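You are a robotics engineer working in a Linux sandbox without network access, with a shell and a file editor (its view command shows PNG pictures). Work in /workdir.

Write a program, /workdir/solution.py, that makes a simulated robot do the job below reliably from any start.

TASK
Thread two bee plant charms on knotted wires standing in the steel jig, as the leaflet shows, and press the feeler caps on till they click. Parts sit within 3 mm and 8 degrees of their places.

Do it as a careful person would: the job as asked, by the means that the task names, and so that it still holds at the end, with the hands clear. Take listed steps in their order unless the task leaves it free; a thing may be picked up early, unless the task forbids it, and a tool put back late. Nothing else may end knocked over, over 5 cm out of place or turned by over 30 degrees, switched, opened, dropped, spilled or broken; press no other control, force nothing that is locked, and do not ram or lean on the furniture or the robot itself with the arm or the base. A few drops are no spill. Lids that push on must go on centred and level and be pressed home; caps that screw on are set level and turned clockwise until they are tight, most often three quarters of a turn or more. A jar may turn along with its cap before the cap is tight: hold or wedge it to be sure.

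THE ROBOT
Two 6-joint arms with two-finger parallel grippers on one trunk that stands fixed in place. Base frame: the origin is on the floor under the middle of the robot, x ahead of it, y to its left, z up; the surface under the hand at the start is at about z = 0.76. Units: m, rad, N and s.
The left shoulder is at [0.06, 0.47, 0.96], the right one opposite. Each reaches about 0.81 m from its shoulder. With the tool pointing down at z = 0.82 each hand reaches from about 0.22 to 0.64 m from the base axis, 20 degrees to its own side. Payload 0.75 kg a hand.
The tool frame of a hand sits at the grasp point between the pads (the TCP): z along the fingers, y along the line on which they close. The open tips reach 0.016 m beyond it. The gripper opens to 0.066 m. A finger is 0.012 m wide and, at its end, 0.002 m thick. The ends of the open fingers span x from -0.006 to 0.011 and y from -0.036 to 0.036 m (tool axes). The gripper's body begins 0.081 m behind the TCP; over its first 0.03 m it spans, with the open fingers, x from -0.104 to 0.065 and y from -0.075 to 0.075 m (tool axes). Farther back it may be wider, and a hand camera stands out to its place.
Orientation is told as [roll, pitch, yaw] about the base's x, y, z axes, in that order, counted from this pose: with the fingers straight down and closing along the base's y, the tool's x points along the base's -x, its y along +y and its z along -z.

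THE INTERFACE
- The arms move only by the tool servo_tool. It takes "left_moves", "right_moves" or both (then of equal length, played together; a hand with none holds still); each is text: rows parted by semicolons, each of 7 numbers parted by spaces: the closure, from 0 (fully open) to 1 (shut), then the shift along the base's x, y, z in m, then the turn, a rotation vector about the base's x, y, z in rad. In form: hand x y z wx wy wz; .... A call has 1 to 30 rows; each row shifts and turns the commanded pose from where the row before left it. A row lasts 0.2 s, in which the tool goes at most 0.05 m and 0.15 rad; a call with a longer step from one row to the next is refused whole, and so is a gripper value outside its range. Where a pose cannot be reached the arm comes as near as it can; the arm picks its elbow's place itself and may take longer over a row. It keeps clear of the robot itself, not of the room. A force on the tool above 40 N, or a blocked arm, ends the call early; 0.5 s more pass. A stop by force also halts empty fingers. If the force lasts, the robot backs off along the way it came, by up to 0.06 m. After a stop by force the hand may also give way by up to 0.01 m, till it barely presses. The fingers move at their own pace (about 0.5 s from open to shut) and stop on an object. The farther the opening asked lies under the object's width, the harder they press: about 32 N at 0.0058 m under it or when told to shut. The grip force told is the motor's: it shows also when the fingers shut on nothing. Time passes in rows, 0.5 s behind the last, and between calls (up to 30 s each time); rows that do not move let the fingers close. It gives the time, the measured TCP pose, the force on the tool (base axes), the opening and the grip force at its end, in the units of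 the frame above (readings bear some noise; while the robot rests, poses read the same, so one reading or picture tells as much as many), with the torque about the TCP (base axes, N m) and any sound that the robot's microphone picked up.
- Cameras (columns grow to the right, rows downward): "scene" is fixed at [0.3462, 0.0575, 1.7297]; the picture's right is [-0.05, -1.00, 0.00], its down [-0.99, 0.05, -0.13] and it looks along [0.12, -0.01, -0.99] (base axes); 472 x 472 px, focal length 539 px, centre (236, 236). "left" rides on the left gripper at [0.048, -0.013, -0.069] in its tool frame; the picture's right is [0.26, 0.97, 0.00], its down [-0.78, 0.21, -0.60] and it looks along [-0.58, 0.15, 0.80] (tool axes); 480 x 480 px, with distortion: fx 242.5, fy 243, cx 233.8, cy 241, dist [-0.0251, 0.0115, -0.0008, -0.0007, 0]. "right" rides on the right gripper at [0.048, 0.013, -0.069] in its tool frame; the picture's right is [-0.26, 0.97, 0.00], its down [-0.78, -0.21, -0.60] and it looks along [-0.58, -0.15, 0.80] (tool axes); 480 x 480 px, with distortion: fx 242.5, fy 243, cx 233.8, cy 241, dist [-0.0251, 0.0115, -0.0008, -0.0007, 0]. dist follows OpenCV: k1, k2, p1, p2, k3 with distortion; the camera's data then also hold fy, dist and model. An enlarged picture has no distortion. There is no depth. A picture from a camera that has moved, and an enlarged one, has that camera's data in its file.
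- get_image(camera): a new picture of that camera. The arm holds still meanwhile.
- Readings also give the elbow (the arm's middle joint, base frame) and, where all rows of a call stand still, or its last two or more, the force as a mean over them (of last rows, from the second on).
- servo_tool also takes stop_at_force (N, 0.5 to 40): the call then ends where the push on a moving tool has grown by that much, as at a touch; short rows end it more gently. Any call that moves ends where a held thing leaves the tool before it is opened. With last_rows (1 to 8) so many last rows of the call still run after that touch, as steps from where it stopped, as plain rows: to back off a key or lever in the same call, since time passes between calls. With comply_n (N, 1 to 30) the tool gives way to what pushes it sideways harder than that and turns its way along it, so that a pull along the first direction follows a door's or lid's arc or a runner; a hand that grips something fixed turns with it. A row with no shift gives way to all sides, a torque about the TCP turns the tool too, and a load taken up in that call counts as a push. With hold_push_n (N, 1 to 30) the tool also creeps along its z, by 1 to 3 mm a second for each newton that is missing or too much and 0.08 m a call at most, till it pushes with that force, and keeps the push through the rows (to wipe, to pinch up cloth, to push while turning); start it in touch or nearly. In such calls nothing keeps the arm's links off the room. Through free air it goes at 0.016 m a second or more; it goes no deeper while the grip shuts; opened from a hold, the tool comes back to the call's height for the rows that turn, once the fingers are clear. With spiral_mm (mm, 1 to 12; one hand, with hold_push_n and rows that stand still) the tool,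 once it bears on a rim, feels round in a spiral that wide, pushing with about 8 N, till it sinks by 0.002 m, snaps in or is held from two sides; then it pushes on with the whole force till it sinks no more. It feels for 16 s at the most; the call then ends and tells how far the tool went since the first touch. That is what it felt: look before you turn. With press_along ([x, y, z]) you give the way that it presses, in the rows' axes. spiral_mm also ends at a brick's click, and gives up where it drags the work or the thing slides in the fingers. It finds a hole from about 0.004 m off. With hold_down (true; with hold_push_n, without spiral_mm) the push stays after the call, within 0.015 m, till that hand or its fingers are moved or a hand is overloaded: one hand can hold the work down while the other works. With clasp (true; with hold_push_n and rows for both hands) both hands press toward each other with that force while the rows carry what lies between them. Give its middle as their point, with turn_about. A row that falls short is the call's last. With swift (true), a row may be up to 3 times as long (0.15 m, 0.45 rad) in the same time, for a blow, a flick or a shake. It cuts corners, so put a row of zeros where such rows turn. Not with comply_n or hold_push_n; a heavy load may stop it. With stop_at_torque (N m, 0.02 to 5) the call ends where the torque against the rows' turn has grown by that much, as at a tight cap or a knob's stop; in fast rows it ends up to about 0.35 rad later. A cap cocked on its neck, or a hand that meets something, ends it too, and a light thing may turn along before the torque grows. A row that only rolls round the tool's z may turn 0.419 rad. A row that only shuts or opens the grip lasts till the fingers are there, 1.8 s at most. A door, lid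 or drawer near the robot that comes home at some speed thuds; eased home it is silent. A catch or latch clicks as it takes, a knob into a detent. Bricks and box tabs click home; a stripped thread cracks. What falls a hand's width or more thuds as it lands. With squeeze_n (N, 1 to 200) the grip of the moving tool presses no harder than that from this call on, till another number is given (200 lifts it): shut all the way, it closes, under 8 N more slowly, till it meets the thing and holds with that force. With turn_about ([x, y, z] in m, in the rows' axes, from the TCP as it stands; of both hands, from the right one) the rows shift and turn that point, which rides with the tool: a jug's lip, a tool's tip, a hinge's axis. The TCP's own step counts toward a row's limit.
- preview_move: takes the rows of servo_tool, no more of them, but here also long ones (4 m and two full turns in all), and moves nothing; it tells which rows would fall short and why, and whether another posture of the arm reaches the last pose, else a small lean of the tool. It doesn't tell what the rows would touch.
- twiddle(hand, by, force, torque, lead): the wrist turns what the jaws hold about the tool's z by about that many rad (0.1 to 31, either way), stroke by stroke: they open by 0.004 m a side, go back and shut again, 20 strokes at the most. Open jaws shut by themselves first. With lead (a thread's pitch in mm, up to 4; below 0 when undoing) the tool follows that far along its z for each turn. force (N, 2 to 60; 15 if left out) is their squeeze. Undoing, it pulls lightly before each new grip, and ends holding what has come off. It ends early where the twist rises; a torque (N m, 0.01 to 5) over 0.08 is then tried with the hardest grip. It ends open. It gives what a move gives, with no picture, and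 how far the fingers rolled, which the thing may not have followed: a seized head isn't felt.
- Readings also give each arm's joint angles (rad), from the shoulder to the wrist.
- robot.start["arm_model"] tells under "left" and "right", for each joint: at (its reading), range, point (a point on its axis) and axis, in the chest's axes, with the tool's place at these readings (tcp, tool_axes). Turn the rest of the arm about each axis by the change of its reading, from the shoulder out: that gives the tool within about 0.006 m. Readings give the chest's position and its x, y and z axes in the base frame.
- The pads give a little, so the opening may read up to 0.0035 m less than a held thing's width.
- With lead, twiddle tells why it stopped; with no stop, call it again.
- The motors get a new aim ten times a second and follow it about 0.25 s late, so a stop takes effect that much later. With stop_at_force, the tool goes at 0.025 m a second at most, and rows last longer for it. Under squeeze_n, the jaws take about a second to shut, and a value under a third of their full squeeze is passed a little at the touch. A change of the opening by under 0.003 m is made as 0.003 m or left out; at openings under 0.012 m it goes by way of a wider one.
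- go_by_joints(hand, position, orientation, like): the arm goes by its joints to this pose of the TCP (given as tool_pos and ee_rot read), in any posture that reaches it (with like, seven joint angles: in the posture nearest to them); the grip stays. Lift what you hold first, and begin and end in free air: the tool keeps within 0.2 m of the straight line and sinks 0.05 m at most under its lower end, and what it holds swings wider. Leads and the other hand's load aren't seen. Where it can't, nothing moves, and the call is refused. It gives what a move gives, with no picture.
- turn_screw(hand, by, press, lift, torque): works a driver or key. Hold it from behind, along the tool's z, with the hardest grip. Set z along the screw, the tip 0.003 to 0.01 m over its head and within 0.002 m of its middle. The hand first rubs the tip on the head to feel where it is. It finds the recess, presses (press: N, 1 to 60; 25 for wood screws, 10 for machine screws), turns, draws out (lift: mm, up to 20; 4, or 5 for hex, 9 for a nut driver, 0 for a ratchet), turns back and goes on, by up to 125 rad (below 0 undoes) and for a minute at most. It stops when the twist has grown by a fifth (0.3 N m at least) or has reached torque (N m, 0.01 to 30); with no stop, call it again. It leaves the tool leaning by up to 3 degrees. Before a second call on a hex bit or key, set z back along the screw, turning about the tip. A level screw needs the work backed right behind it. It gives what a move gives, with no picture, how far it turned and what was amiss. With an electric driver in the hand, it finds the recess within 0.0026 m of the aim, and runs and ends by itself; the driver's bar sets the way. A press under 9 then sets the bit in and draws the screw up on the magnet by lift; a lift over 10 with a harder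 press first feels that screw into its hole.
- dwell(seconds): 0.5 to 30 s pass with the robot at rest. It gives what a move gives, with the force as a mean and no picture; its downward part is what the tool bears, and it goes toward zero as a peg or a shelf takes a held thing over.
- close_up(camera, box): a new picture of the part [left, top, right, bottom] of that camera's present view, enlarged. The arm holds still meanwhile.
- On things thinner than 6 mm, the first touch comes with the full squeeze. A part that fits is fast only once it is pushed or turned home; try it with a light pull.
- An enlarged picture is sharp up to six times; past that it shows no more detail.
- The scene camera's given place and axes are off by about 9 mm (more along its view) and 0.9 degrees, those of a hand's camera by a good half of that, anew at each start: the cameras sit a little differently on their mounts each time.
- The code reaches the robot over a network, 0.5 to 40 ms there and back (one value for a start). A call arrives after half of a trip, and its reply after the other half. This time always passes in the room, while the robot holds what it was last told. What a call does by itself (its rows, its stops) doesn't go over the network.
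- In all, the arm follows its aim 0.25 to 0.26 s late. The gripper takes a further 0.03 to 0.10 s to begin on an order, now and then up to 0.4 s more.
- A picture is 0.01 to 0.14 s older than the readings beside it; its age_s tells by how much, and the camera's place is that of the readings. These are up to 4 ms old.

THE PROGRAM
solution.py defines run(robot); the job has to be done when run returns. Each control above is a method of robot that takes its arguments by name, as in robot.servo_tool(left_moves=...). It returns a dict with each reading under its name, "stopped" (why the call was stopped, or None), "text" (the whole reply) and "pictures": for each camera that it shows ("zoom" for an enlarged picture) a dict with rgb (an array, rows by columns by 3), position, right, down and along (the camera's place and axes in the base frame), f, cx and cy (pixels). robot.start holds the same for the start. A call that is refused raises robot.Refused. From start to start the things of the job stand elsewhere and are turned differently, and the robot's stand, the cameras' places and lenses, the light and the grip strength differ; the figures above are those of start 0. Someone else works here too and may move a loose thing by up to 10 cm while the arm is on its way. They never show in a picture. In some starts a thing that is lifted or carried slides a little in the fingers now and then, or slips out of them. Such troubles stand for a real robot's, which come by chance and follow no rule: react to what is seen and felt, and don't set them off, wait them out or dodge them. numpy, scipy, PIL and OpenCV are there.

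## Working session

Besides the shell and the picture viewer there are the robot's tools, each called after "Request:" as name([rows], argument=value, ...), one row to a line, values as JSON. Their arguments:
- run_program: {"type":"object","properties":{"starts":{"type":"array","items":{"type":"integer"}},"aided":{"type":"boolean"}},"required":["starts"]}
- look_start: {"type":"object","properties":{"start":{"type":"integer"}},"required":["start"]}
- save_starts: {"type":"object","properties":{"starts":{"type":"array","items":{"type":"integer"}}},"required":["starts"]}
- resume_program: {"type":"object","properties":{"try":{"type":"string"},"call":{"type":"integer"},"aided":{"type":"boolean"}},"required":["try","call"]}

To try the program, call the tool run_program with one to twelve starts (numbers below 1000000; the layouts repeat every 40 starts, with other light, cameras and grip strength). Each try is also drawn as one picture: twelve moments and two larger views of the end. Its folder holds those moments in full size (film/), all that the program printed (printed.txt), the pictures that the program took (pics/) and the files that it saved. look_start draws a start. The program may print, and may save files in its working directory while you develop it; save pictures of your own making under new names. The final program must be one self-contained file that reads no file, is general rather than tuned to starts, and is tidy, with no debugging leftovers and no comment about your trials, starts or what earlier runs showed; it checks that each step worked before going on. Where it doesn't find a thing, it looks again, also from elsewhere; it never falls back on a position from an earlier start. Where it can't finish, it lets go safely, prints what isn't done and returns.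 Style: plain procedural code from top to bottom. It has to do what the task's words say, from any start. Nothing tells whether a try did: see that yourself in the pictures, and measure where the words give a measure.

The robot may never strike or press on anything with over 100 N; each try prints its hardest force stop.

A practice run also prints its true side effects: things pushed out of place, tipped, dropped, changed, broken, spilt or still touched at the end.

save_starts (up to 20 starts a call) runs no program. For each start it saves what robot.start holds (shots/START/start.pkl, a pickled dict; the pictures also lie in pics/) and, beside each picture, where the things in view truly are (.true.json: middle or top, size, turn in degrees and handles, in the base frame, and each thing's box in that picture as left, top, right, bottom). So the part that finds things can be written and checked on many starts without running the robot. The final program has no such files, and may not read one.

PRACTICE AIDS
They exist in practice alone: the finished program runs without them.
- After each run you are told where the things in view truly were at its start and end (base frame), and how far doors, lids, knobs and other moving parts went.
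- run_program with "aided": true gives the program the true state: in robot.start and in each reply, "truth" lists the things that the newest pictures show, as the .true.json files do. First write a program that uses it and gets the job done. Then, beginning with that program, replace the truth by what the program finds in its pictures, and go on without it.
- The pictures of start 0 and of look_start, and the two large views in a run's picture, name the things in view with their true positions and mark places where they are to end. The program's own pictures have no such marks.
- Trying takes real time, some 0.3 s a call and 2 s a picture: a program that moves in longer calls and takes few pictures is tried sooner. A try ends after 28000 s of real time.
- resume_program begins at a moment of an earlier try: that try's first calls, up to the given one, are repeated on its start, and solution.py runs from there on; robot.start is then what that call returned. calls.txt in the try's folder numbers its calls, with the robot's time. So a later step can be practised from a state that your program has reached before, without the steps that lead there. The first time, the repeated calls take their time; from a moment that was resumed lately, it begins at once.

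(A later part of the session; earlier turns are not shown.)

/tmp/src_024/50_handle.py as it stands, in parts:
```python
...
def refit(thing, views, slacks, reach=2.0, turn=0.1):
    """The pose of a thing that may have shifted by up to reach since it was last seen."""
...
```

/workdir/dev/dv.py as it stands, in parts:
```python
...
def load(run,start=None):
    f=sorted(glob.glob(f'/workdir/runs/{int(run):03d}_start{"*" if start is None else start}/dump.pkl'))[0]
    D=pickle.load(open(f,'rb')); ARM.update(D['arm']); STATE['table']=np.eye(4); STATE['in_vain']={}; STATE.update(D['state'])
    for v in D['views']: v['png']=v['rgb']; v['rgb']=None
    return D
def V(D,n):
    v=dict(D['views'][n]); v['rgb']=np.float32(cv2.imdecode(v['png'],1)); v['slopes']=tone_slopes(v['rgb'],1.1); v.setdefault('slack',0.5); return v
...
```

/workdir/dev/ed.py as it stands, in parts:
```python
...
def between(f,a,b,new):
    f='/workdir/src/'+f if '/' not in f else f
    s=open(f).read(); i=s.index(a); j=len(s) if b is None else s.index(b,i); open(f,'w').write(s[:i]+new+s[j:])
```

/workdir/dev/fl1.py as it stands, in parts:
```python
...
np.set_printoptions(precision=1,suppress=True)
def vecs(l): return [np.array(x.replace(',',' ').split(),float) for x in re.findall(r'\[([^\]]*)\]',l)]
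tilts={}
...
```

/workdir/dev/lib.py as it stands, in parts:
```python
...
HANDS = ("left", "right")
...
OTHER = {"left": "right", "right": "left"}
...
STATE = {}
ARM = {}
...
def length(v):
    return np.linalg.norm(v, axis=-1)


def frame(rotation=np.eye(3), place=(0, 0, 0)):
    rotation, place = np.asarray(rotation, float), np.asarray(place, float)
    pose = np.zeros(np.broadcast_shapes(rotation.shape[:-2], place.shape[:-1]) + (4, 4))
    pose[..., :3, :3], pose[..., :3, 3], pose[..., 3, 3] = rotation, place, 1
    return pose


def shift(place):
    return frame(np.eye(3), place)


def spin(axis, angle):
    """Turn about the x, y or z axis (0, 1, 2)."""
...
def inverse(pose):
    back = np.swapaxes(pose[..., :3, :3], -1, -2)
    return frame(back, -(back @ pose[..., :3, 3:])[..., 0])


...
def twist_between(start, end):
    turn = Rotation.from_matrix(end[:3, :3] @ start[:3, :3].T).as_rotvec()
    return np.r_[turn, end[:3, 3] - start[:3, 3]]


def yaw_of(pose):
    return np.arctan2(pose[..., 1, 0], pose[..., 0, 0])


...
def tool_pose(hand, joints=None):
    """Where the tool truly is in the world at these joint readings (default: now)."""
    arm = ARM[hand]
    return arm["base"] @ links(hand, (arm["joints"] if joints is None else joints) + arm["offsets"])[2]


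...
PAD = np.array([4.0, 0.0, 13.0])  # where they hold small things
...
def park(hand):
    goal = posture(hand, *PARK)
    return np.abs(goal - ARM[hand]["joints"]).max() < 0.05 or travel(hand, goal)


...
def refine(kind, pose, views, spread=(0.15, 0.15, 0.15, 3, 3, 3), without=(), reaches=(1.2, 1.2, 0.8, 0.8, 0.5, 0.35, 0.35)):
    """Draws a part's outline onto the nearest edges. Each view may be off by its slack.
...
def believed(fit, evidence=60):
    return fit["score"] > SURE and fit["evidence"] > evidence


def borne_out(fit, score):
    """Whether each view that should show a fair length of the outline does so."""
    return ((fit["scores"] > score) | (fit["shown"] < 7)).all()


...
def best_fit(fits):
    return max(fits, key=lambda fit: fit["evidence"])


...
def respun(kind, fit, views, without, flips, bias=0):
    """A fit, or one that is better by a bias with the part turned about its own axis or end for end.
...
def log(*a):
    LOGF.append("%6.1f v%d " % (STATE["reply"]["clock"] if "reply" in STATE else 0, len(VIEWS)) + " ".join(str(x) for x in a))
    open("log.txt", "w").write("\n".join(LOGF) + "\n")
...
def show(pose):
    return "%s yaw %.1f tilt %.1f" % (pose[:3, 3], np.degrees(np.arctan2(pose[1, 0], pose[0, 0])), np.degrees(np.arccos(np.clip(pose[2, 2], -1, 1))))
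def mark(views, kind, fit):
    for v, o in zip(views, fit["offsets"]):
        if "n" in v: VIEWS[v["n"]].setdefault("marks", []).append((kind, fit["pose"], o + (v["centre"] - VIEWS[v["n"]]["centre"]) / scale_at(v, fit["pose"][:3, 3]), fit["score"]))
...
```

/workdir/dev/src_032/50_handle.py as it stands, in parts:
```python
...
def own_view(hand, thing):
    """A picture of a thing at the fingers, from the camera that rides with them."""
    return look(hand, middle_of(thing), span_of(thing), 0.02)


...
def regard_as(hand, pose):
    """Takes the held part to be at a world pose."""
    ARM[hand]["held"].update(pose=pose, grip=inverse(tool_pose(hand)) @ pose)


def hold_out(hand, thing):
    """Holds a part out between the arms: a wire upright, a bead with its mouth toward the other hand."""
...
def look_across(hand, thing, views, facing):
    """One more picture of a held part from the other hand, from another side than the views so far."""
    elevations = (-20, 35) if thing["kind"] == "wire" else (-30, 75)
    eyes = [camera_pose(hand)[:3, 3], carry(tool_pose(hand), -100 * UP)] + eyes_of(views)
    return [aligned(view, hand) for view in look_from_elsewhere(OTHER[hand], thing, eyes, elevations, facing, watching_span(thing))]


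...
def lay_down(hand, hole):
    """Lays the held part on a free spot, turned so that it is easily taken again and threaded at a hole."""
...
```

```bash
cd /workdir/dev; python lean1.py; for s in 41 44 45 47 49 51 53 56 58 67 69 71; do echo "== $s: $(grep ' LEAN ' ../runs/032_start$s/log.txt | awk '{h=$4; sub(/.*LEAN [01] /,""); sub(/^\[[^]]*\] /,""); printf "%s:%s ", h, $1}')"; done
```

```text
41 0 before [-1.3 -3.0] 3.3 moved along 4.6 side -0.2 up 0.8 after [ 1.5  2.2] 2.6 n2 along  2.6 side -0.5 jump 4.7
41 0 before [ 1.5  2.2] 2.6 moved along 4.1 side  0.4 up 2.2 after [-1.9 -2.0] 2.8 n2 along  2.6 side -0.8 jump 2.6
41 0 before [-1.9 -2.0] 2.8 moved along 4.6 side  0.3 up 1.6 after [ 2.4  2.2] 3.3 n2 along  3.2 side -0.3 jump 5.8
41 0 before [ 2.4  2.2] 3.3 moved along 4.5 side  1.4 up 1.6 after [-0.8 -2.0] 2.2 n1 along  2.0 side  0.8 jump 1.3
41 1 before [ 3.2  1.6] 3.6 moved along 4.0 side  0.8 up -0.3 after [ 2.8 -1.3] 3.1 n2 along -1.9 side  2.4 jump 0.4
41 1 before [ 2.8 -1.3] 3.1 moved along 3.5 side -3.0 up -0.4 after [ 3.1  1.8] 3.6 n2 along -2.4 side -2.6 jump 1.9
41 1 before [ 3.1  1.8] 3.6 moved along 6.3 side  0.1 up 0.2 after [-1.2 -2.4] 2.7 n2 along  2.2 side  1.6 jump 6.1
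44 0 before [ 0.1 -3.2] 3.2 moved along 4.9 side -0.1 up 1.6 after [ 0.7  2.8] 2.8 n2 along  2.7 side -0.7 jump 0.6
44 0 before [ 0.7  2.8] 2.8 moved along 5.0 side  0.5 up 1.0 after [ 1.1 -2.5] 2.7 n2 along  2.1 side  1.8 jump 1.2
44 0 before [ 1.1 -2.5] 2.7 moved along 4.4 side -0.8 up 1.4 after [ 0.7  2.1] 2.2 n2 along  1.5 side -1.6 jump 0.6
44 1 before [-2.5 -0.3] 2.5 moved along 4.5 side  0.7 up 2.0 after [ 3.2  0.0] 3.2 n2 along  3.1 side -0.9 jump 4.3
44 1 before [ 3.2  0.0] 3.2 moved along 1.6 side -2.2 up 0.1 after [ 3.2  0.5] 3.2 n2 along -3.2 side -0.4 jump 2.6
44 1 before [ 3.2  0.5] 3.2 moved along 4.3 side -1.0 up -0.6 after [-1.4 -0.9] 1.7 n1 along  1.6 side  0.7 jump 1.0
45 0 before [-0.9 -3.1] 3.3 moved along 5.2 side -0.4 up 0.0 after [ 1.9  1.0] 2.1 n4 along  1.5 side -1.5 jump 2.8
45 0 before [ 1.9  1.0] 2.1 moved along 0.7 side  1.2 up -0.0 after [ 1.3  2.7] 3.0 n2 along -1.8 side -2.4 jump 0.4
45 0 before [ 1.3  2.7] 3.0 moved along 4.8 side  1.0 up 0.5 after [ 0.2 -1.3] 1.3 n1 along  1.1 side  0.7 jump 1.3
45 1 before [ 1.2 -2.9] 3.1 moved along 4.8 side -0.8 up 1.5 after [ 1.5  2.4] 2.8 n1 along  1.7 side -2.2 jump 1.2
45 1 before [ 1.5  2.4] 2.8 moved along 4.5 side  0.3 up 2.2 after [ 0.2 -2.8] 2.8 n1 along  2.2 side  1.7 jump 1.3
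45 1 before [ 0.2 -2.8] 2.8 moved along 5.6 side  0.1 up 2.4 after [ 0.0  3.7] 3.7 n2 along  3.7 side -0.3 jump 1.7
45 1 before [ 0.0  3.7] 3.7 moved along 4.6 side  0.5 up 0.8 after [ 2.3 -1.4] 2.6 n2 along  1.3 side  2.3 jump 1.5
47 0 before [-1.3 -2.8] 3.1 moved along 5.5 side  0.0 up 0.7 after [ 1.1  2.5] 2.7 n1 along  2.8 side  0.1 jump 2.2
47 0 before [ 1.1  2.5] 2.7 moved along 4.2 side  0.6 up 0.1 after [-1.3  1.3] 1.9 n1 along -0.7 side -1.7 jump 2.3
49 0 before [-2.2 -1.3] 2.6 moved along 4.5 side  0.5 up 2.9 after [ 2.5  1.3] 2.8 n2 along  2.8 side  0.2 jump 3.5
49 1 before [-2.6  0.4] 2.6 moved along 4.2 side  0.8 up 2.4 after [ 3.1 -1.3] 3.4 n2 along  3.3 side -0.8 jump 4.9
49 1 before [ 3.1 -1.3] 3.4 moved along 3.0 side -2.2 up -0.1 after [ 0.9 -1.7] 2.0 n1 along -1.4 side  1.3 jump 2.7
51 0 before [-1.8  2.5] 3.0 moved along 4.7 side  0.6 up 1.1 after [ 3.1  1.0] 3.3 n2 along  0.8 side  3.2 jump 1.5
51 0 before [ 3.1  1.0] 3.3 moved along 5.3 side  3.3 up -0.3 after [-0.2 -3.4] 3.4 n2 along  1.7 side  2.9 jump 2.2
51 0 before [-0.2 -3.4] 3.4 moved along 4.8 side -1.0 up -0.0 after [ 1.9 -1.5] 2.4 n2 along -1.2 side -2.1 jump 7.8
51 1 before [ 1.3  2.8] 3.1 moved along 3.1 side  0.8 up -0.5 after [ 1.8  2.9] 3.4 n2 along -3.4 side  0.5 jump 0.2
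51 1 before [ 1.8  2.9] 3.4 moved along 7.1 side  1.7 up -0.1 after [ 1.0 -3.4] 3.6 n2 along  2.8 side  2.3 jump 2.6
51 1 before [ 1.0 -3.4] 3.6 moved along 5.2 side  0.1 up -0.2 after [-3.1  1.2] 3.3 n2 along  2.2 side  2.4 jump 2.7
51 1 before [-3.1  1.2] 3.3 moved along 4.4 side  0.5 up 2.1 after [ 3.2 -0.5] 3.3 n1 along  3.2 side  0.8 jump 9.1
53 0 before [-2.1  2.0] 2.9 moved along 5.5 side -0.9 up 0.9 after [-1.0 -2.0] 2.2 n1 along  0.6 side -2.1 jump 0.2
56 0 before [-3.3 -0.5] 3.4 moved along 4.9 side -0.2 up 0.9 after [ 0.5 -2.5] 2.6 n2 along  0.1 side -2.6 jump 4.1
56 0 before [ 0.5 -2.5] 2.6 moved along 4.2 side -1.2 up -0.1 after [-1.9  1.0] 2.1 n2 along  1.3 side  1.7 jump 1.9
56 0 before [-1.9  1.0] 2.1 moved along 4.5 side -1.3 up 2.4 after [ 2.3 -1.8] 2.9 n2 along  2.5 side -1.3 jump 0.7
56 0 before [ 2.3 -1.8] 2.9 moved along 4.0 side -0.4 up -0.2 after [ 2.1  1.9] 2.8 n1 along -0.7 side -2.7 jump 0.6
56 1 before [-1.0 -3.1] 3.2 moved along 5.0 side  0.4 up 3.4 after [-1.5  2.3] 2.7 n2 along  1.7 side  2.1 jump 1.1
56 1 before [-1.5  2.3] 2.7 moved along 5.2 side  0.4 up 0.9 after [ 1.9 -2.8] 3.4 n2 along  3.4 side -0.0 jump 4.2
56 1 before [ 1.9 -2.8] 3.4 moved along 5.5 side -0.4 up 0.3 after [ 0.2  2.4] 2.4 n2 along  2.0 side -1.3 jump 1.4
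58 0 before [-1.9 -2.6] 3.2 moved along 4.7 side  0.4 up 1.0 after [ 2.7  2.0] 3.3 n2 along  3.2 side -1.0 jump 4.3
58 0 before [ 2.7  2.0] 3.3 moved along 4.6 side  1.7 up -0.3 after [ 2.0 -2.3] 3.0 n1 along -0.2 side  3.0 jump 1.3
58 0 before [ 2.0 -2.3] 3.0 moved along 4.1 side -2.0 up -0.2 after [ 1.0  2.2] 2.4 n2 along  1.0 side -2.2 jump 0.9
58 0 before [ 1.0  2.2] 2.4 moved along 4.2 side  0.9 up -0.1 after [ 2.2 -1.0] 2.5 n2 along -0.5 side  2.4 jump 1.6
58 1 before [ 0.8 -2.4] 2.5 moved along 4.9 side  0.6 up 0.5 after [-0.8  2.4] 2.5 n3 along  2.5 side  0.1 jump 1.7
58 1 before [-0.8  2.4] 2.5 moved along 4.4 side  0.1 up 1.5 after [ 1.3 -1.9] 2.4 n2 along  2.3 side  0.6 jump 1.8
58 1 before [ 1.3 -1.9] 2.4 moved along 4.0 side -0.0 up 2.1 after [-0.0  2.7] 2.7 n1 along  2.4 side -1.2 jump 2.1
67 0 before [-1.0  2.5] 2.7 moved along 4.4 side  0.5 up 1.9 after [ 0.9 -2.5] 2.7 n1 along  2.7 side -0.1 jump 1.3
67 0 before [ 0.9 -2.5] 2.7 moved along 4.2 side -1.4 up -0.1 after [ 1.1  1.3] 1.7 n1 along  0.9 side -1.4 jump 5.4
69 0 before [-1.0 -2.2] 2.4 moved along 4.8 side -1.6 up 0.1 after [ 2.7  1.2] 2.9 n1 along  1.9 side -2.2 jump 7.7
69 0 before [ 2.7  1.2] 2.9 moved along 3.2 side  2.8 up -0.2 after [-1.3 -2.4] 2.7 n2 along  2.1 side  1.7 jump 2.8
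69 0 before [-1.3 -2.4] 2.7 moved along 4.2 side -0.7 up 0.9 after [ 2.1  0.2] 2.1 n1 along  1.1 side -1.8 jump 3.1
69 1 before [ 1.6 -2.3] 2.8 moved along 5.9 side -1.5 up 1.8 after [-1.3  2.8] 3.1 n1 along  3.0 side -0.4 jump 1.1
69 1 before [-1.3  2.8] 3.1 moved along 4.8 side -0.4 up 0.7 after [ 0.7 -2.3] 2.4 n3 along  2.4 side -0.3 jump 2.8
69 1 before [ 0.7 -2.3] 2.4 moved along 4.4 side -0.5 up 0.1 after [-1.7 -0.9] 1.9 n2 along -0.2 side  1.9 jump 1.2
71 0 before [-2.2 -2.1] 3.1 moved along 5.2 side  0.5 up 1.5 after [ 2.1  1.8] 2.8 n1 along  2.8 side -0.2 jump 9.2
71 0 before [ 2.1  1.8] 2.8 moved along 4.2 side  2.2 up 0.1 after [ 0.6 -2.1] 2.2 n2 along  0.9 side  2.0 jump 1.8
71 1 before [-2.0 -1.2] 2.4 moved along 4.6 side -0.1 up 1.6 after [ 2.5  0.4] 2.5 n1 along  2.4 side -0.6 jump 1.0
== 41: 0:3.3 1:3.22 1:4.02 0:2.53 0:2.79 1:2.86 1:3.35 0:2.51 0:3.03 1:3.63 1:3.53 0:3.33 0:3.18 1:2.45 1:2.99 0:2.16 
== 44: 0:3.17 1:2.1 1:2.96 0:2.39 0:3.29 1:3.34 1:3.12 0:2.36 0:3.11 1:3.07 1:3.34 0:1.94 0:2.59 1:1.73 
== 45: 0:3.26 1:3.03 1:3.21 0:2.02 0:1.92 1:2.79 0:2.01 1:2.8 0:2.87 1:3.49 1:3.84 0:2.83 0:3.18 1:2.42 1:2.88 0:1.34 
== 47: 0:3.07 1:2.19 1:2.57 0:2.75 1:2.48 0:1.87 
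== 49: 1:2.65 0:2.23 0:3.0 1:3.29 1:3.48 0:3.12 0:2.56 1:1.96 
== 51: 1:3.09 0:3.05 0:3.02 1:3.32 1:3.64 0:2.92 0:3.75 1:3.34 1:3.9 0:3.53 0:3.25 1:3.52 1:3.09 0:2.36 0:2.46 1:3.27 
== 53: 1:2.43 0:2.86 1:2.39 0:2.23 
== 56: 0:3.35 1:3.08 1:3.35 0:2.39 0:2.78 1:2.43 1:3.01 0:1.8 0:2.8 1:3.26 1:3.64 0:2.71 0:3.08 1:2.23 1:2.55 0:2.83 
== 58: 0:3.24 1:2.3 1:2.74 0:3.42 0:3.26 1:1.99 1:2.56 0:3.02 1:3.08 0:2.13 0:2.82 1:2.13 1:2.63 0:2.18 0:2.94 1:2.71 
== 67: 1:1.74 0:2.68 1:2.15 0:2.69 1:2.31 0:1.69 
== 69: 1:2.77 0:2.04 0:2.24 1:3.07 0:2.98 1:1.96 1:2.56 0:2.94 1:2.72 0:2.73 0:2.67 1:1.72 1:2.07 0:2.08 
== 71: 1:2.31 0:3.09 1:2.2 0:2.81 1:2.63 0:2.3 0:2.21 1:2.51 
```

```bash
cd /workdir/dev; python - <<'E'
from ed import *
between('50_handle.py','def study(hand, thing):','def lay_down(hand, hole):','''def as_now(views, hand):
    """Views of what a hand holds as they would be now: an arm drifts while the other one moves."""
    now = {hand: (ARM[hand]["joints"], ARM[hand]["opening"])}
    return [dict(view, pose=tool_pose(hand) @ inverse(tool_pose(hand, view["arms"][hand][0])) @ view["pose"], arms=view["arms"] | now)
            for view in views]


def study(hand, thing):
    """Finds exactly how a part sits in the fingers, with the cameras of both hands. False if that stays in doubt."""
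    kind, views = thing["kind"], []
    if not (park(OTHER[hand]) and hold_out(hand, thing) and ARM[hand]["held"]):
        return False
    for _ in range(2):
        views = as_now(views + look_across(hand, thing, views, -2 * thing["pose"][:3, 2] * (kind != "wire")), hand)
    views.append(own_view(hand, thing))
    if not ARM[hand]["held"]:
        return False
    pivot, fit = tool_pose(hand) @ shift(PAD), refit(thing, views, 3, 0.25)
    for pitch in np.radians([25, -25, 50, -50, 75, -75, 100, -100]):
        if not (believed(fit, 40) and borne_out(fit, 0.5)):
            swung = refit(thing, views, 3, 0.25, pivot @ spin(1, pitch) @ inverse(pivot) @ thing["pose"])
            fit = swung if swung["evidence"] > 1.05 * fit["evidence"] + 2 else fit
    for extra in range(3 if kind == "head" else 0):
        grip = inverse(tool_pose(hand)) @ fit["pose"]
        views = as_now(views + look_across(hand, thing, views, -3 * fit["pose"][:3, 0]), hand) if extra else views
        fit = respun(kind, refine(kind, tool_pose(hand) @ grip, views, without=[thing]), views, [thing], (0, np.pi), 12)
        mark(views, kind, fit); log("  respun", show(fit["pose"]), fit["scores"], fit["pieces"].round(), round(fit["eyes"]), round(fit["lead"]))  #DEV
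        if fit["lead"] > 12:
            break
    log("  studied", show(fit["pose"]), twist_between(thing["grip"], inverse(tool_pose(hand)) @ fit["pose"]) * [57, 57, 57, 1, 1, 1], fit["scores"], round(fit["evidence"]), fit["pieces"].round())  #DEV
    if believed(fit, 40) and ARM[hand]["held"]:
        regard_as(hand, fit["pose"])
    return believed(fit, 40) and len(views) > 1 and ARM[hand]["held"] is thing


''')
E
cat ed.py; sed -n '/^def as_now/,/^def lay_down/p' ../src/50_handle.py | tail -8; cd ..; ./build.sh; grep -n "head\|respun\|studied" runs/032_start71/log.txt | tail -60 | cut -c1-220
```

```text
def sub(f,a,b,n=1):
    f='/workdir/src/'+f if '/' not in f else f
    s=open(f).read(); assert s.count(a)>=1,(f,a); assert n==0 or s.count(a)==n,(f,a,s.count(a)); open(f,'w').write(s.replace(a,b))
def between(f,a,b,new):
    f='/workdir/src/'+f if '/' not in f else f
    s=open(f).read(); i=s.index(a); j=len(s) if b is None else s.index(b,i); open(f,'w').write(s[:i]+new+s[j:])
            break
    log("  studied", show(fit["pose"]), twist_between(thing["grip"], inverse(tool_pose(hand)) @ fit["pose"]) * [57, 57, 57, 1, 1, 1], fit["scores"], round(fit["evidence"]), fit["pieces"].round())  #DEV
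    if believed(fit, 40) and ARM[hand]["held"]:
        regard_as(hand, fit["pose"])
    return believed(fit, 40) and len(views) > 1 and ARM[hand]["held"] is thing


def lay_down(hand, hole):
949:2160.2 v223 grasp head right [  83.01 -240.52    5.99] yaw 147.8 tilt 0.6 width 13 open 22 cost 1.3 tool z [-0.19  0.47 -0.86] x [ 0.32 -0.8  -0.51]
950:2174.8 v224   refit head [  82.87 -240.76    6.58] yaw 147.5 tilt 1.0 [ 0.56  0.04 -0.36 -0.14 -0.23  0.59] [0.77] 69
953:2176.9 v225   refit head [  82.66 -240.6     6.32] yaw 147.4 tilt 1.0 [-0.04  0.11 -0.02 -0.15 -0.25  0.1 ] [0.74] 65
973:2212.1 v228   refit head [-76.67  50.16 202.9 ] yaw 85.4 tilt 107.9 [ 0.09  0.92  0.48  0.32 -0.31  0.17] [0.73 0.86 0.84] 170
974:2212.1 v228   respun [-76.67  50.15 202.9 ] yaw 85.4 tilt 107.9 [51. 22. 12. 17. 40.] 28 47
975:2212.1 v228   studied [-76.67  50.15 202.9 ] yaw 85.4 tilt 107.9 [ 0.76  0.11  0.7   0.17  0.09 -0.45] [0.73 0.86 0.84] 170 [51. 22. 12. 17. 40.]
977:2212.1 v228 thread head right 1 0 tool z [ 0.42 -0.29 -0.86] x [-0.7   0.5  -0.51]
979:2236.5 v230   refit head [ 12.02 -32.59 146.65] yaw -0.1 tilt 0.8 [ 0.38 -0.09 -0.56 -0.06  0.02  0.04] [0.86 0.83] 130
985:2239.0 v232   refit head [  9.22 -34.08 145.14] yaw -0.5 tilt 2.7 [ 2.27  1.8  -0.83 -0.09  0.08  0.15] [0.85 0.86] 133
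997:2246.2 v234   refit head [  9.93 -32.62 137.63] yaw -0.7 tilt 2.5 [ 1.27  2.08 -1.03 -0.08  0.03  0.17] [0.86 0.81] 127
1015:2278.6 v236 inspect head [  8.37 -33.22 121.23] yaw 0.8 tilt 1.0 0.81 [0.84 0.76] 150 [49.  0. 12. 28. 23.] [38. 50.]
1016:2278.6 v236 ===== head 1 283 wall 2480
1018:2278.6 v236 slides head [(-0.9, array([-35., -23.])), (-0.7, array([-25., -16.])), (-0.5, array([-23.,  20.])), (-0.0, array([-17., -11.])), (1.0, array([-15.,  13.])), (12.2, array([17., 11.])), (12.9, array([ 15.,
1054:2397.8 v245 inspect head [109.66 146.19   7.11] yaw -80.5 tilt 98.8 0.81 [0.76 0.83] 126 [48. 20.  0. 29. 16.] [14. 43.]
1057:2404.8 v246 grasp head left [109.83 146.02   7.02] yaw -80.7 tilt 99.1 width 13 open 19 cost 3.4 tool z [ 0.38 -0.19 -0.9 ] x [0.91 0.23 0.34]
1058:2410.2 v247   refit head [110.33 146.16   6.82] yaw -80.9 tilt 98.9 [ 0.06 -0.13 -0.1   0.49  0.14 -0.2 ] [0.8] 19
1063:2414.3 v248   refit head [110.87 146.27   6.67] yaw -82.2 tilt 99.4 [ 0.06  0.49 -1.48  0.54  0.07 -0.27] [0.73] 39
1088:2435.8 v249   refit head [110.6  146.31   6.55] yaw -81.8 tilt 99.4 [-0.07  0.01  0.41 -0.28 -0.03 -0.3 ] [0.8] 36
1118:2481.8 v252   refit head [-58.43  58.59 196.86] yaw -12.4 tilt 113.8 [-0.11  0.69 -0.47  0.2  -0.07 -0.53] [0.79 0.86 0.89] 107
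1119:2481.8 v252   respun [-58.41  58.58 196.86] yaw -12.3 tilt 113.7 [59. 37.  0.  7.  1.] 2 4
1121:2493.6 v253   respun [-58.44  58.62 196.94] yaw -12.9 tilt 65.6 [50.  0. 40. 11.  5.] 9 25
1122:2493.6 v253   studied [-58.44  58.62 196.94] yaw -12.9 tilt 65.6 [  4.37 177.69 -12.56  -0.46  -0.8    2.43] [0.77 0.76 0.77 0.34] 114 [50.  0. 40. 11.  5.]
1124:2493.6 v253 thread head left 0 0 tool z [-0.05 -0.84 -0.54] x [ 0.01  0.54 -0.84]
1126:2519.1 v255   refit head [  9.49  38.42 154.31] yaw 3.6 tilt 15.3 [  0.68 -15.58   3.52   0.98   1.8    0.64] [0.85 0.73] 77
1137:2526.9 v257   refit head [ 10.93  33.73 146.33] yaw -0.5 tilt 1.3 [ 1.39 -0.63 -0.81 -0.02  0.12  0.05] [0.86 0.82] 76
1145:2531.9 v259   refit head [ 11.83  32.67 141.64] yaw -0.7 tilt 0.5 [ 0.63 -0.07 -1.17 -0.02  0.87  0.22] [0.85 0.82] 65
1158:2541.9 v261   refit head [ 12.91  32.02 163.16] yaw -0.2 tilt 2.1 [ 1.83 -1.67 -0.44 -0.02  0.1   0.12] [0.85 0.8 ] 73
1172:2552.3 v263   refit head [ 15.63  32.74 147.92] yaw 0.2 tilt 2.7 [ 1.18 -0.64  0.01  0.01  0.13  0.05] [0.85 0.81] 76
1185:2560.7 v265   refit head [ 16.14  33.51 136.22] yaw -0.1 tilt 3.0 [-0.83  0.56 -0.44  0.01  0.83  0.14] [0.78 0.81] 62
1206:2596.2 v267 inspect head [ 14.97  35.31 121.51] yaw 5.7 tilt 12.4 0.78 [0.82 0.72] 148 [45.  0.  7. 30. 27.] [38. 54.]
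1207:2596.2 v267 reseat head is turned by 6 degrees 0.835407931380367
1208:2596.2 v267 grasp head right [ 14.97  35.31 121.51] yaw 5.7 tilt 12.4 width 13 open 22 cost 0.3 tool z [ 0.24  0.16 -0.96] x [-0.17 -0.96 -0.21]
1209:2608.4 v268   refit head [ 14.93  35.04 121.01] yaw 6.6 tilt 10.6 [ 0.97  2.06  1.15 -0.05 -0.27 -0.51] [0.72] 51
1220:2618.1 v269   refit head [ 14.57  34.62 121.32] yaw 6.8 tilt 10.7 [ 0.44  0.05  0.29 -0.26 -0.29  0.02] [0.69] 52
1228:2623.5 v270   refit head [ 13.85  34.97 121.56] yaw -28.1 tilt 11.2 [-0.09 -0.55 -0.17 -0.8   0.21  0.44] [0.58] 23
1229:2623.5 v270   refit head [ 13.84  34.98 121.56] yaw -16.4 tilt 11.0 [ 0.14 -0.31  0.02 -0.82  0.23  0.44] [0.57] 22
1230:2623.5 v270   refit head [ 13.95  34.98 121.54] yaw 4.8 tilt 11.7 [-1.3  -1.55  9.31 -0.71  0.22  0.42] [0.74] 49
1231:2623.5 v270   refit head [ 14.01  35.11 121.3 ] yaw 6.8 tilt 10.9 [ 0.07 -0.18  0.01 -0.65  0.35  0.19] [0.74] 50
1232:2623.5 v270   refit head [ 13.76  34.95 121.49] yaw 8.2 tilt 8.8 [ 3.36  4.14 -9.53 -0.9   0.2   0.37] [0.73] 50
1233:2623.5 v270   refit head [ 14.02  35.46 121.16] yaw 19.1 tilt 11.7 [ 6.11  2.82 -9.67 -0.64  0.7   0.04] [0.55] 11
1234:2623.5 v270   refit head [ 14.75  33.95 121.33] yaw 42.2 tilt 11.3 [-0.14 -0.74  0.41  0.09 -0.81  0.21] [0.32] 5
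1249:2646.5 v272 inspect head [ 10.75  34.85 121.22] yaw 0.3 tilt 14.1 0.76 [0.79 0.71] 146 [47.  0.  2. 32. 23.] [42. 47.]
1252:2704.9 v278 inspect head [ 11.02  34.93 121.24] yaw -0.3 tilt 15.0 0.78 [0.84 0.69] 147 [47.  0.  7. 22. 31.] [40. 54.]
1254:2737.8 v282 inspect head [ 12.83 -31.41 121.24] yaw 1.1 tilt 1.7 0.83 [0.87 0.76] 168 [44.  0. 15. 26. 34.] [49. 68.]
1287:2847.7 v291   studied [-49.33  61.08 198.13] yaw 19.2 tilt 115.0 [ 1.03  0.13 -0.32  0.55 -0.09 -1.02] [0.88 0.87 0.89] 168 [41. 36. 24. 20. 12.  3. 23.  9.]
1293:2867.6 v293   refit head [ 12.6  -31.27 121.34] yaw 0.3 tilt 1.1 [ 0.26  0.84 -0.84 -0.23  0.14  0.09] [0.72 0.85] 136
1305:2876.0 v295   refit head [ 12.39 -31.49 121.08] yaw -0.5 tilt 1.7 [ 0.13 -0.53 -1.52  0.11  0.36 -1.16] [0.77 0.86] 147
1317:2883.7 v297   refit head [ 12.05 -32.17 121.07] yaw 0.1 tilt 1.1 [ 1.2  -1.66 -0.9   0.   -0.25 -1.18] [0.8  0.86] 144
1365:2971.4 v304   studied [-55.53  58.06 204.27] yaw -83.2 tilt 123.8 [ 1.4  -0.07 -0.64 -0.12  0.15  0.2 ] [0.86 0.89 0.88] 193 [47. 36. 23. 25. 12.  2. 24. 23.]
1410:3063.0 v311   studied [-57.7   59.19 199.68] yaw -105.1 tilt 113.7 [ 0.14  0.76 -0.12 -0.09  0.14 -0.  ] [0.88 0.91 0.86] 157 [39. 35. 22. 18. 11.  3. 18. 11.]
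1416:3085.7 v313   refit head [ 13.47  35.84 120.91] yaw 2.4 tilt 16.7 [ 0.11 -1.63  2.67  2.45  0.91 -0.33] [0.82 0.57] 103
1423:3089.5 v315   refit head [ 11.13  35.52 120.65] yaw 0.6 tilt 10.9 [  1.15 -12.6    0.96  -2.55   0.36  -1.6 ] [0.87 0.52] 112
1437:3097.9 v317   refit head [ 11.61  35.28 121.15] yaw 2.0 tilt 12.7 [ -0.43 -12.93   2.19   0.45   0.19  -1.15] [0.88 0.56] 105
1457:3158.2 v323 inspect head [ 11.09  35.12 120.97] yaw -0.1 tilt 12.9 0.81 [0.85 0.75] 157 [41.  0. 11. 28. 34.] [43. 65.]
1460:3194.9 v329 inspect head [ 12.84 -34.53 121.47] yaw 0.7 tilt 1.7 0.8 [0.79 0.79] 153 [47.  0. 15. 26. 27.] [37. 70.]
1520:3342.7 v344 inspect head [ 16.12  38.3  121.49] yaw 0.1 tilt 14.0 0.76 [0.75 0.75] 139 [39.  0.  9. 27. 24.] [40. 59.]
1585:3482.2 v357 inspect head [ 13.71  34.17 120.69] yaw -1.6 tilt 13.2 0.79 [0.83 0.73] 142 [35.  0. 11. 31. 23.] [42. 53.]
1638:3614.3 v370 inspect head [ 16.48 -33.65 121.49] yaw 0.5 tilt 0.8 0.87 [0.87 0.84] 184 [46.  0. 19. 32. 37.] [50. 58.]
1649:3669.7 v374 END head [ 13.71  34.17 120.69] yaw -1.6 tilt 13.2
1656:3669.7 v374 END head [ 16.48 -33.65 121.49] yaw 0.5 tilt 0.8
```

```bash
cd /workdir/dev; cat > st2.py <<'E'
import dv, lib, re, sys
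from dv import *
def vecs(l): return [np.array(x.replace(',',' ').split(),float) for x in re.findall(r'\[([^\]]*)\]',l)]
for st in map(int,sys.argv[1:]):
    D=load(32,st)
    L=open(f'/workdir/runs/032_start{st}/log.txt').read().split('\n')
    for i,l in enumerate(L):
        if 'studied' in l and 'respun' in L[i-1]:
            n=int(l.split()[1][1:])
            j=i-1
            while 'refit head' not in L[j]: j-=1
            m=int(L[j].split()[1][1:])
            raw=[V(D,k) for k in range(m-3,n)]
            hand=raw[2]['camera']
            if raw[0]['camera']==hand or raw[1]['camera']==hand: print('skip',st,n); continue
            for h in HANDS: ARM[h].update(raw[2]['cal'][h])
            first=[mk for mk in D['views'][m-1]['marks'] if mk[0]=='head']
            ARM[hand]['joints'],ARM[hand]['opening']=raw[2]['arms'][hand]
            pose=first[0][1]; thing=dict(kind='head',pose=pose,grip=inverse(tool_pose(hand))@pose,doubt=0,width=12)
            STATE['things']=[thing]; ARM[hand]['held']=thing
            out=[]
            for vs in (raw, as_now(raw,hand)):
                f=best_fit([refine('head',pose,vs,without=[thing]),refit(thing,vs,3,0.1)])
                f=respun('head',f,vs,[thing],(0,))
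                g=respun('head',refine('head',f['pose']@spin(0,np.pi),vs,without=[thing]),vs,[thing],(0,))
                tw=twist_between(pose,f['pose'])
                out.append('ev %3.0f flipped %3.0f lead %3.0f turn %3.0f sc %s'%(f['evidence'],g['evidence'],f['lead'],57*length(tw[:3]),f['scores']))
            print(st,n,' | '.join(out),flush=True)
E
(python st2.py 71 41 44 45 47 49 > /tmp/a.txt 2>&1 &) ; timeout 560 python st2.py 51 53 56 58 67 69 > /tmp/b.txt 2>&1; sleep 5; cat /tmp/a.txt /tmp/b.txt
```

```text
Traceback (most recent call last):
  File "/workdir/dev/st2.py", line 23, in <module>
    f=best_fit([refine('head',pose,vs,without=[thing]),refit(thing,vs,3,0.1)])
                                                       ~~~~~^^^^^^^^^^^^^^^^
  File "/workdir/dev/lib.py", line 1202, in refit
    mark(views, kind, fit); log("  refit", kind, show(fit["pose"]), twist_between(pose, fit["pose"]) * [57, 57, 57, 1, 1, 1], fit["scores"], round(fit["evidence"]))  #DEV
    ~~~~^^^^^^^^^^^^^^^^^^
  File "/workdir/dev/lib.py", line 2592, in mark
    if "n" in v: VIEWS[v["n"]].setdefault("marks", []).append((kind, fit["pose"], o + (v["centre"] - VIEWS[v["n"]]["centre"]) / scale_at(v, fit["pose"][:3, 3]), fit["score"]))
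                 ~~~~~^^^^^^^^
IndexError: list index out of range
Traceback (most recent call last):
  File "/workdir/dev/st2.py", line 23, in <module>
    f=best_fit([refine('head',pose,vs,without=[thing]),refit(thing,vs,3,0.1)])
                                                       ~~~~~^^^^^^^^^^^^^^^^
  File "/workdir/dev/lib.py", line 1202, in refit
    mark(views, kind, fit); log("  refit", kind, show(fit["pose"]), twist_between(pose, fit["pose"]) * [57, 57, 57, 1, 1, 1], fit["scores"], round(fit["evidence"]))  #DEV
    ~~~~^^^^^^^^^^^^^^^^^^
  File "/workdir/dev/lib.py", line 2592, in mark
    if "n" in v: VIEWS[v["n"]].setdefault("marks", []).append((kind, fit["pose"], o + (v["centre"] - VIEWS[v["n"]]["centre"]) / scale_at(v, fit["pose"][:3, 3]), fit["score"]))
                 ~~~~~^^^^^^^^
IndexError: list index out of range
```

```bash
cd /workdir/dev; sed -i 's/^def vecs/lib.mark=lambda *a:None; lib.log=lambda *a:None\ndef vecs/' st2.py; export OMP_NUM_THREADS=1; python st2.py 71 41 44 45 47 49 > /tmp/a.txt 2>&1 & timeout 560 python st2.py 51 53 56 58 67 69 > /tmp/b.txt 2>&1; wait; cat /tmp/a.txt /tmp/b.txt
```

```text
71 228 ev 170 flipped 146 lead  46 turn   0 sc [0.73 0.86 0.84] | ev 171 flipped 148 lead  45 turn   0 sc [0.75 0.86 0.84]
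71 253 ev 121 flipped 126 lead  27 turn  58 sc [0.8  0.84 0.75 0.5 ] | ev 144 flipped 118 lead  14 turn   2 sc [0.76 0.81 0.87 0.78]
41 233 ev 145 flipped 123 lead  18 turn   1 sc [0.85 0.74 0.84 0.35 0.83] | ev 130 flipped 119 lead   9 turn   1 sc [0.81 0.73 0.83 0.45 0.82]
41 257 ev 130 flipped 128 lead   3 turn 119 sc [0.81 0.73 0.87 0.6  0.82] | ev 135 flipped 139 lead   8 turn   5 sc [0.83 0.71 0.85 0.76 0.82]
41 314 ev  76 flipped  86 lead  32 turn 134 sc [0.73 0.71 0.54] | ev  71 flipped  95 lead  13 turn   8 sc [0.67 0.61 0.49]
41 325 ev 128 flipped 141 lead   8 turn 152 sc [0.72 0.82 0.8  0.73 0.49] | ev 132 flipped 141 lead   1 turn   3 sc [0.79 0.83 0.83 0.76 0.54]
41 345 ev 103 flipped  80 lead  21 turn   0 sc [0.65 0.73 0.85] | ev 104 flipped  79 lead  21 turn   2 sc [0.65 0.71 0.84]
44 54 ev 126 flipped 110 lead  29 turn   1 sc [0.73 0.88 0.88] | ev 127 flipped 110 lead  31 turn   2 sc [0.73 0.89 0.88]
44 210 ev 122 flipped  90 lead  29 turn   0 sc [0.79 0.74 0.84] | ev 121 flipped  85 lead  33 turn   1 sc [0.79 0.75 0.83]
44 225 ev 119 flipped 109 lead  15 turn   0 sc [0.77 0.8  0.82 0.67 0.68] | ev 125 flipped 115 lead  10 turn   2 sc [0.76 0.78 0.81 0.57 0.68]
44 233 ev 109 flipped  92 lead  14 turn   0 sc [0.73 0.89 0.72] | ev 111 flipped  90 lead  16 turn   0 sc [0.72 0.89 0.73]
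44 243 ev  90 flipped  85 lead  16 turn  68 sc [0.7  0.53 0.59] | ev  91 flipped  85 lead  26 turn  67 sc [0.72 0.54 0.6 ]
44 256 ev 142 flipped 133 lead   1 turn  59 sc [0.85 0.78 0.85 0.76 0.75] | ev 142 flipped 132 lead   1 turn  59 sc [0.85 0.78 0.85 0.76 0.75]
44 268 ev 111 flipped 100 lead  34 turn   2 sc [0.8  0.8  0.86 0.61 0.57] | ev 117 flipped 110 lead  -0 turn  62 sc [0.8  0.78 0.85 0.62 0.56]
45 236 ev 148 flipped 124 lead  22 turn   1 sc [0.84 0.85 0.86] | ev 146 flipped 128 lead  21 turn   1 sc [0.79 0.85 0.86]
45 249 ev 139 flipped 116 lead  42 turn   0 sc [0.8  0.75 0.86] | ev 139 flipped 117 lead  41 turn   0 sc [0.82 0.75 0.87]
47 238 ev 134 flipped 111 lead  33 turn   2 sc [0.82 0.9  0.9 ] | ev 136 flipped 118 lead  38 turn   2 sc [0.83 0.9  0.89]
47 253 ev 202 flipped 173 lead  26 turn  14 sc [0.66 0.74 0.61 0.89 0.85] | ev 205 flipped 177 lead  29 turn  13 sc [0.66 0.72 0.64 0.88 0.85]
47 261 ev 135 flipped 108 lead  26 turn   0 sc [0.82 0.79 0.86] | ev 134 flipped 106 lead  26 turn   0 sc [0.82 0.8  0.85]
49 44 ev 126 flipped 122 lead   3 turn   1 sc [0.79 0.78 0.88 0.61 0.69] | ev 124 flipped 123 lead   5 turn   1 sc [0.78 0.79 0.88 0.61 0.64]
49 229 ev 129 flipped 112 lead   6 turn   1 sc [0.83 0.75 0.9  0.75 0.67] | ev 130 flipped 109 lead   3 turn   2 sc [0.81 0.76 0.9  0.73 0.69]
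49 242 ev 119 flipped 103 lead  37 turn   1 sc [0.7  0.75 0.84] | ev 119 flipped 100 lead  37 turn   1 sc [0.7  0.75 0.84]
51 207 ev 117 flipped  96 lead  27 turn   0 sc [0.8  0.56 0.87] | ev 119 flipped  99 lead  26 turn   1 sc [0.8  0.6  0.88]
51 222 ev 163 flipped 136 lead  44 turn   6 sc [0.37 0.82 0.86 0.78 0.7 ] | ev 204 flipped 170 lead  27 turn   5 sc [0.86 0.8  0.85 0.78 0.83]
53 47 ev 167 flipped 118 lead  13 turn   5 sc [0.85 0.8  0.86 0.57 0.79] | ev 163 flipped 134 lead   5 turn   5 sc [0.87 0.8  0.87 0.58 0.77]
53 226 ev 150 flipped 123 lead  17 turn  65 sc [0.66 0.73 0.86 0.65 0.64] | ev 149 flipped 128 lead   2 turn  64 sc [0.65 0.73 0.87 0.65 0.64]
53 237 ev  88 flipped  79 lead  30 turn  23 sc [0.31 0.66 0.59 0.75 0.54] | ev 159 flipped 141 lead   6 turn  57 sc [0.7  0.62 0.87 0.81 0.68]
53 245 ev 128 flipped 117 lead  46 turn   1 sc [0.81 0.66 0.85] | ev 129 flipped 117 lead  45 turn   1 sc [0.8  0.66 0.85]
53 258 ev 143 flipped 119 lead  53 turn   3 sc [0.63 0.84 0.87] | ev 145 flipped 124 lead  51 turn   6 sc [0.74 0.85 0.87]
56 247 ev 106 flipped  93 lead  18 turn  14 sc [0.78 0.81 0.56 0.77] | ev 106 flipped  94 lead  16 turn   5 sc [0.8  0.81 0.87 0.74]
56 288 ev 116 flipped 114 lead   2 turn  46 sc [0.85 0.85 0.78 0.67 0.78] | ev 118 flipped 115 lead   1 turn  46 sc [0.87 0.85 0.8  0.67 0.74]
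58 232 ev  96 flipped  89 lead  12 turn   1 sc [0.85 0.75 0.85] | ev  97 flipped  89 lead  12 turn   1 sc [0.86 0.79 0.85]
58 246 ev 208 flipped 179 lead  58 turn   0 sc [0.82 0.74 0.78] | ev 208 flipped 176 lead  59 turn   1 sc [0.82 0.74 0.78]
67 308 ev 152 flipped 129 lead  50 turn   1 sc [0.8  0.84 0.88] | ev 149 flipped 130 lead  46 turn   2 sc [0.81 0.83 0.87]
67 383 ev 106 flipped 117 lead  29 turn 142 sc [0.7  0.74 0.62 0.76 0.62] | ev 110 flipped 108 lead  24 turn  42 sc [0.63 0.64 0.67 0.79 0.82]
67 392 ev  61 flipped  81 lead  12 turn  53 sc [0.61 0.6  0.41 0.51] | ev 114 flipped 113 lead   2 turn  43 sc [0.62 0.61 0.86 0.61]
67 412 ev 109 flipped 101 lead  20 turn   0 sc [0.83 0.17 0.8  0.71 0.75] | ev 114 flipped 107 lead  11 turn   1 sc [0.8  0.19 0.82 0.75 0.83]
69 192 ev 138 flipped 110 lead  35 turn   3 sc [0.73 0.8  0.87] | ev 137 flipped 114 lead  32 turn   6 sc [0.8  0.8  0.87]
69 225 ev 107 flipped 100 lead   6 turn  53 sc [0.75 0.65 0.62] | ev 113 flipped  98 lead   8 turn  61 sc [0.74 0.66 0.68]
69 235 ev  48 flipped  52 lead  11 turn   2 sc [0.26 0.67 0.8  0.6  0.14] | ev 151 flipped 125 lead  47 turn   3 sc [0.82 0.68 0.84 0.64 0.71]
69 240 ev 122 flipped 114 lead   1 turn   3 sc [0.84 0.71 0.77 0.38 0.7 ] | ev 157 flipped 136 lead  21 turn  60 sc [0.77 0.68 0.76 0.77 0.64]
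```

```bash
cd /workdir/dev; cat > st3.py <<'E'
import dv, lib, re, sys
from dv import *
lib.mark=lambda *a:None; lib.log=lambda *a:None
def vecs(l): return [np.array(x.replace(',',' ').split(),float) for x in re.findall(r'\[([^\]]*)\]',l)]
for st in map(int,sys.argv[1:]):
    D=load(32,st)
    L=open(f'/workdir/runs/032_start{st}/log.txt').read().split('\n')
    ends=[dict(t) for t in STATE['things'] if 'hole' in t]
    for i,l in enumerate(L):
        if 'inspect head' in l and 117<vecs(l)[0][2]<126:
            n=int(l.split()[1][1:])
            vs=[V(D,k) for k in (n-2,n-1)]
            for h in HANDS: ARM[h].update(vs[0]['cal'][h])
            pose=[mk for mk in D['views'][n-1]['marks'] if mk[0]=='head'][0][1]
            STATE['things']=[]
            up=frame(spin(2,yaw_of(pose))[:3,:3],pose[:3,3])
            sp=(0.02,0.02,0.15,2,2,2)
            f=refine('head',up,vs,sp); g=refine('head',up@spin(0,np.pi),vs,sp)
            g2=refine('head',up@spin(0,np.pi),vs)
            print(st,n,'y %3.0f yaw %4.0f tilt %4.1f up %3.0f down %3.0f diff %3.0f'%(pose[1,3],np.degrees(yaw_of(pose)),np.degrees(np.arccos(pose[2,2])),f['evidence'],g['evidence'],f['evidence']-g['evidence']),f['pieces'].round(),g['pieces'].round(),round(f['eyes']),round(g['eyes']),flush=True)
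E
export OMP_NUM_THREADS=1; python st3.py 71 41 44 45 47 49 > /tmp/a.txt 2>&1 & timeout 560 python st3.py 51 53 56 58 67 69 > /tmp/b.txt 2>&1; wait; cat /tmp/a.txt /tmp/b.txt | sort -k13 -n | awk 'NR<=32 || NR%12==0'; cat /tmp/a.txt /tmp/b.txt | wc -l
```

```text
41 333 y -34 yaw    6 tilt  0.5 up 163 down  -9 diff 171 [50.  0. 12. 32. 27.] [ 50.  14.   0.  -5. -12.] 42 -55
41 338 y -33 yaw   -1 tilt  1.2 up 156 down  13 diff 143 [48.  0. 15. 25. 29.] [49. 13.  0. -7. -2.] 39 -39
41 353 y  32 yaw    1 tilt  2.3 up 168 down -20 diff 188 [51.  0. 13. 25. 37.] [ 50.  11.   0. -13.  -5.] 42 -63
41 357 y  32 yaw    2 tilt  2.2 up 161 down -17 diff 178 [50.  0. 11. 24. 34.] [ 48.  12.   0. -11.  -3.] 42 -63
41 361 y -34 yaw   -1 tilt  1.7 up 163 down   6 diff 156 [50.  0. 15. 32. 24.] [ 51.  16.   0.   0. -10.] 42 -50
41 385 y  32 yaw   -7 tilt  2.0 up 163 down -22 diff 185 [46.  0. 18. 29. 26.] [ 46.  18.   0. -12. -11.] 44 -62
41 417 y  32 yaw   -5 tilt  2.4 up 161 down  -6 diff 167 [48.  0. 15. 35. 21.] [47. 16.  0. -3. -7.] 42 -60
41 423 y -34 yaw   -0 tilt  1.2 up 170 down -14 diff 184 [52.  0. 15. 24. 36.] [ 51.  16.   0. -11.  -7.] 42 -63
41 438 y  36 yaw   -9 tilt  0.9 up 185 down -19 diff 204 [53.  0. 19. 35. 27.] [ 52.  20.   0. -11. -10.] 51 -71
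41 451 y -37 yaw   -1 tilt  1.9 up 169 down -12 diff 181 [52.  0. 17. 35. 24.] [ 51.  17.   0.  -5. -12.] 42 -63
41 465 y  33 yaw   -7 tilt  1.3 up 135 down   2 diff 133 [45.  0. 14. 25. 16.] [46. 13.  0. -5. -9.] 35 -43
41 478 y -34 yaw   -1 tilt  2.0 up 178 down  -4 diff 182 [52.  0. 20. 24. 36.] [ 51.  20.   0. -10.  -4.] 46 -60
41 492 y  37 yaw   -8 tilt  1.1 up 125 down   9 diff 116 [39.  0. 11. 31. 11.] [35.  8.  0.  0. -6.] 33 -29
41 505 y -37 yaw   -1 tilt  2.0 up 145 down  13 diff 132 [45.  0. 13. 26. 28.] [45. 15.  0. -2. -4.] 33 -42
41 520 y  33 yaw   -6 tilt  2.1 up 179 down -12 diff 191 [51.  0. 16. 27. 35.] [ 50.  17.   0. -10. -11.] 50 -58
44 218 y -35 yaw   -3 tilt  2.2 up 166 down  -6 diff 172 [51.  0. 15. 25. 33.] [52. 14.  0. -9. -2.] 42 -60
44 276 y  33 yaw   -6 tilt  1.6 up 162 down  -9 diff 172 [48.  0. 15. 26. 30.] [ 49.  15.   0. -11.  -4.] 42 -58
44 281 y  33 yaw    3 tilt  1.5 up 162 down  -3 diff 166 [49.  0. 17. 23. 32.] [ 49.  16.   0. -12.  -2.] 42 -55
44 287 y  33 yaw    4 tilt  1.9 up 166 down -10 diff 175 [52.  0. 16. 33. 23.] [52. 16.  0. -6. -9.] 42 -63
44 291 y -34 yaw   -2 tilt  2.9 up 159 down  -6 diff 166 [52.  0. 13. 20. 32.] [ 52.  12.   0. -11.  -4.] 42 -56
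44 322 y  33 yaw    3 tilt  1.8 up 155 down -26 diff 180 [48.  0. 11. 22. 32.] [ 45.  12.   0. -13.  -6.] 42 -63
44 328 y -35 yaw   -3 tilt  1.8 up 167 down  -7 diff 174 [47.  0. 17. 35. 26.] [ 52.  17.   0.  -1. -12.] 42 -63
44 343 y  37 yaw    0 tilt  1.7 up 167 down  -7 diff 174 [48.  0. 17. 24. 36.] [50. 17.  0. -9. -5.] 42 -60
44 358 y -35 yaw   -2 tilt  2.5 up 165 down -16 diff 181 [48.  0. 13. 35. 27.] [ 48.  13.   0.  -4. -10.] 42 -63
44 371 y  33 yaw    0 tilt  2.1 up 160 down -14 diff 174 [45.  0. 13. 25. 34.] [ 46.  14.   0. -13.  -2.] 42 -59
44 384 y -34 yaw   -1 tilt  0.8 up 171 down -14 diff 185 [51.  0. 16. 35. 24.] [ 48.  14.   0.  -2. -11.] 46 -63
44 397 y  37 yaw   -1 tilt  1.4 up 172 down -11 diff 182 [52.  0. 15. 34. 21.] [ 52.  15.   0.  -5. -10.] 49 -62
44 410 y -36 yaw   -0 tilt  1.5 up 166 down  -8 diff 174 [50.  0. 16. 33. 22.] [ 50.  15.   0.  -1. -10.] 45 -62
45 244 y -35 yaw    1 tilt  0.7 up 161 down -20 diff 181 [47.  0. 14. 23. 35.] [ 47.  13.   0. -13.  -3.] 42 -63
45 263 y  33 yaw    3 tilt  1.8 up 170 down -16 diff 186 [52.  0. 14. 27. 35.] [ 51.  12.   0. -13.  -6.] 42 -60
45 267 y  33 yaw    4 tilt  1.9 up 164 down -15 diff 179 [50.  0. 15. 36. 21.] [ 50.  14.   0.  -5. -11.] 42 -63
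45 271 y -36 yaw    1 tilt  1.1 up 169 down -10 diff 178 [50.  0. 16. 34. 27.] [ 51.  15.   0.  -5. -13.] 42 -57
45 336 y -32 yaw    1 tilt  1.4 up 164 down -18 diff 182 [49.  0. 15. 22. 33.] [ 47.  15.   0. -13.  -5.] 46 -63
47 346 y -36 yaw  -30 tilt  1.6 up 149 down -13 diff 162 [50.  0. 12. 30. 15.] [ 50.  12.   0. -11.  -9.] 42 -56
49 319 y -35 yaw   -2 tilt  1.4 up 153 down -17 diff 170 [43.  0.  9. 34. 25.] [ 46.  10.   0.  -5. -11.] 42 -58
51 318 y -33 yaw   -3 tilt  2.0 up 154 down -32 diff 186 [44.  0. 12. 29. 27.] [ 41.  10.   0.  -7. -13.] 42 -63
53 309 y  37 yaw  -18 tilt  2.2 up 171 down -11 diff 182 [51.  0. 18. 37. 21.] [ 49.  18.   0.  -2. -13.] 44 -63
56 361 y  34 yaw    0 tilt  1.5 up 164 down -13 diff 177 [48.  0.  9. 28. 33.] [45. 10.  0. -9. -1.] 45 -59
58 314 y -35 yaw   -1 tilt  1.2 up 153 down -15 diff 169 [45.  0. 20. 27. 23.] [ 42.  20.   0.  -3. -14.] 39 -60
67 465 y  38 yaw    1 tilt  1.5 up 158 down -19 diff 177 [45.  0. 14. 34. 22.] [ 45.  15.   0.  -6. -11.] 42 -63
69 357 y -32 yaw    2 tilt  1.2 up 162 down -23 diff 185 [46.  0. 13. 27. 35.] [ 47.  13.   0. -12.  -8.] 42 -63
71 344 y  38 yaw    0 tilt 14.0 up  28 down 159 diff -131 [50.  0. 20. -8. -2.] [49. 19.  0. 24. 27.] -32 41
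146
```

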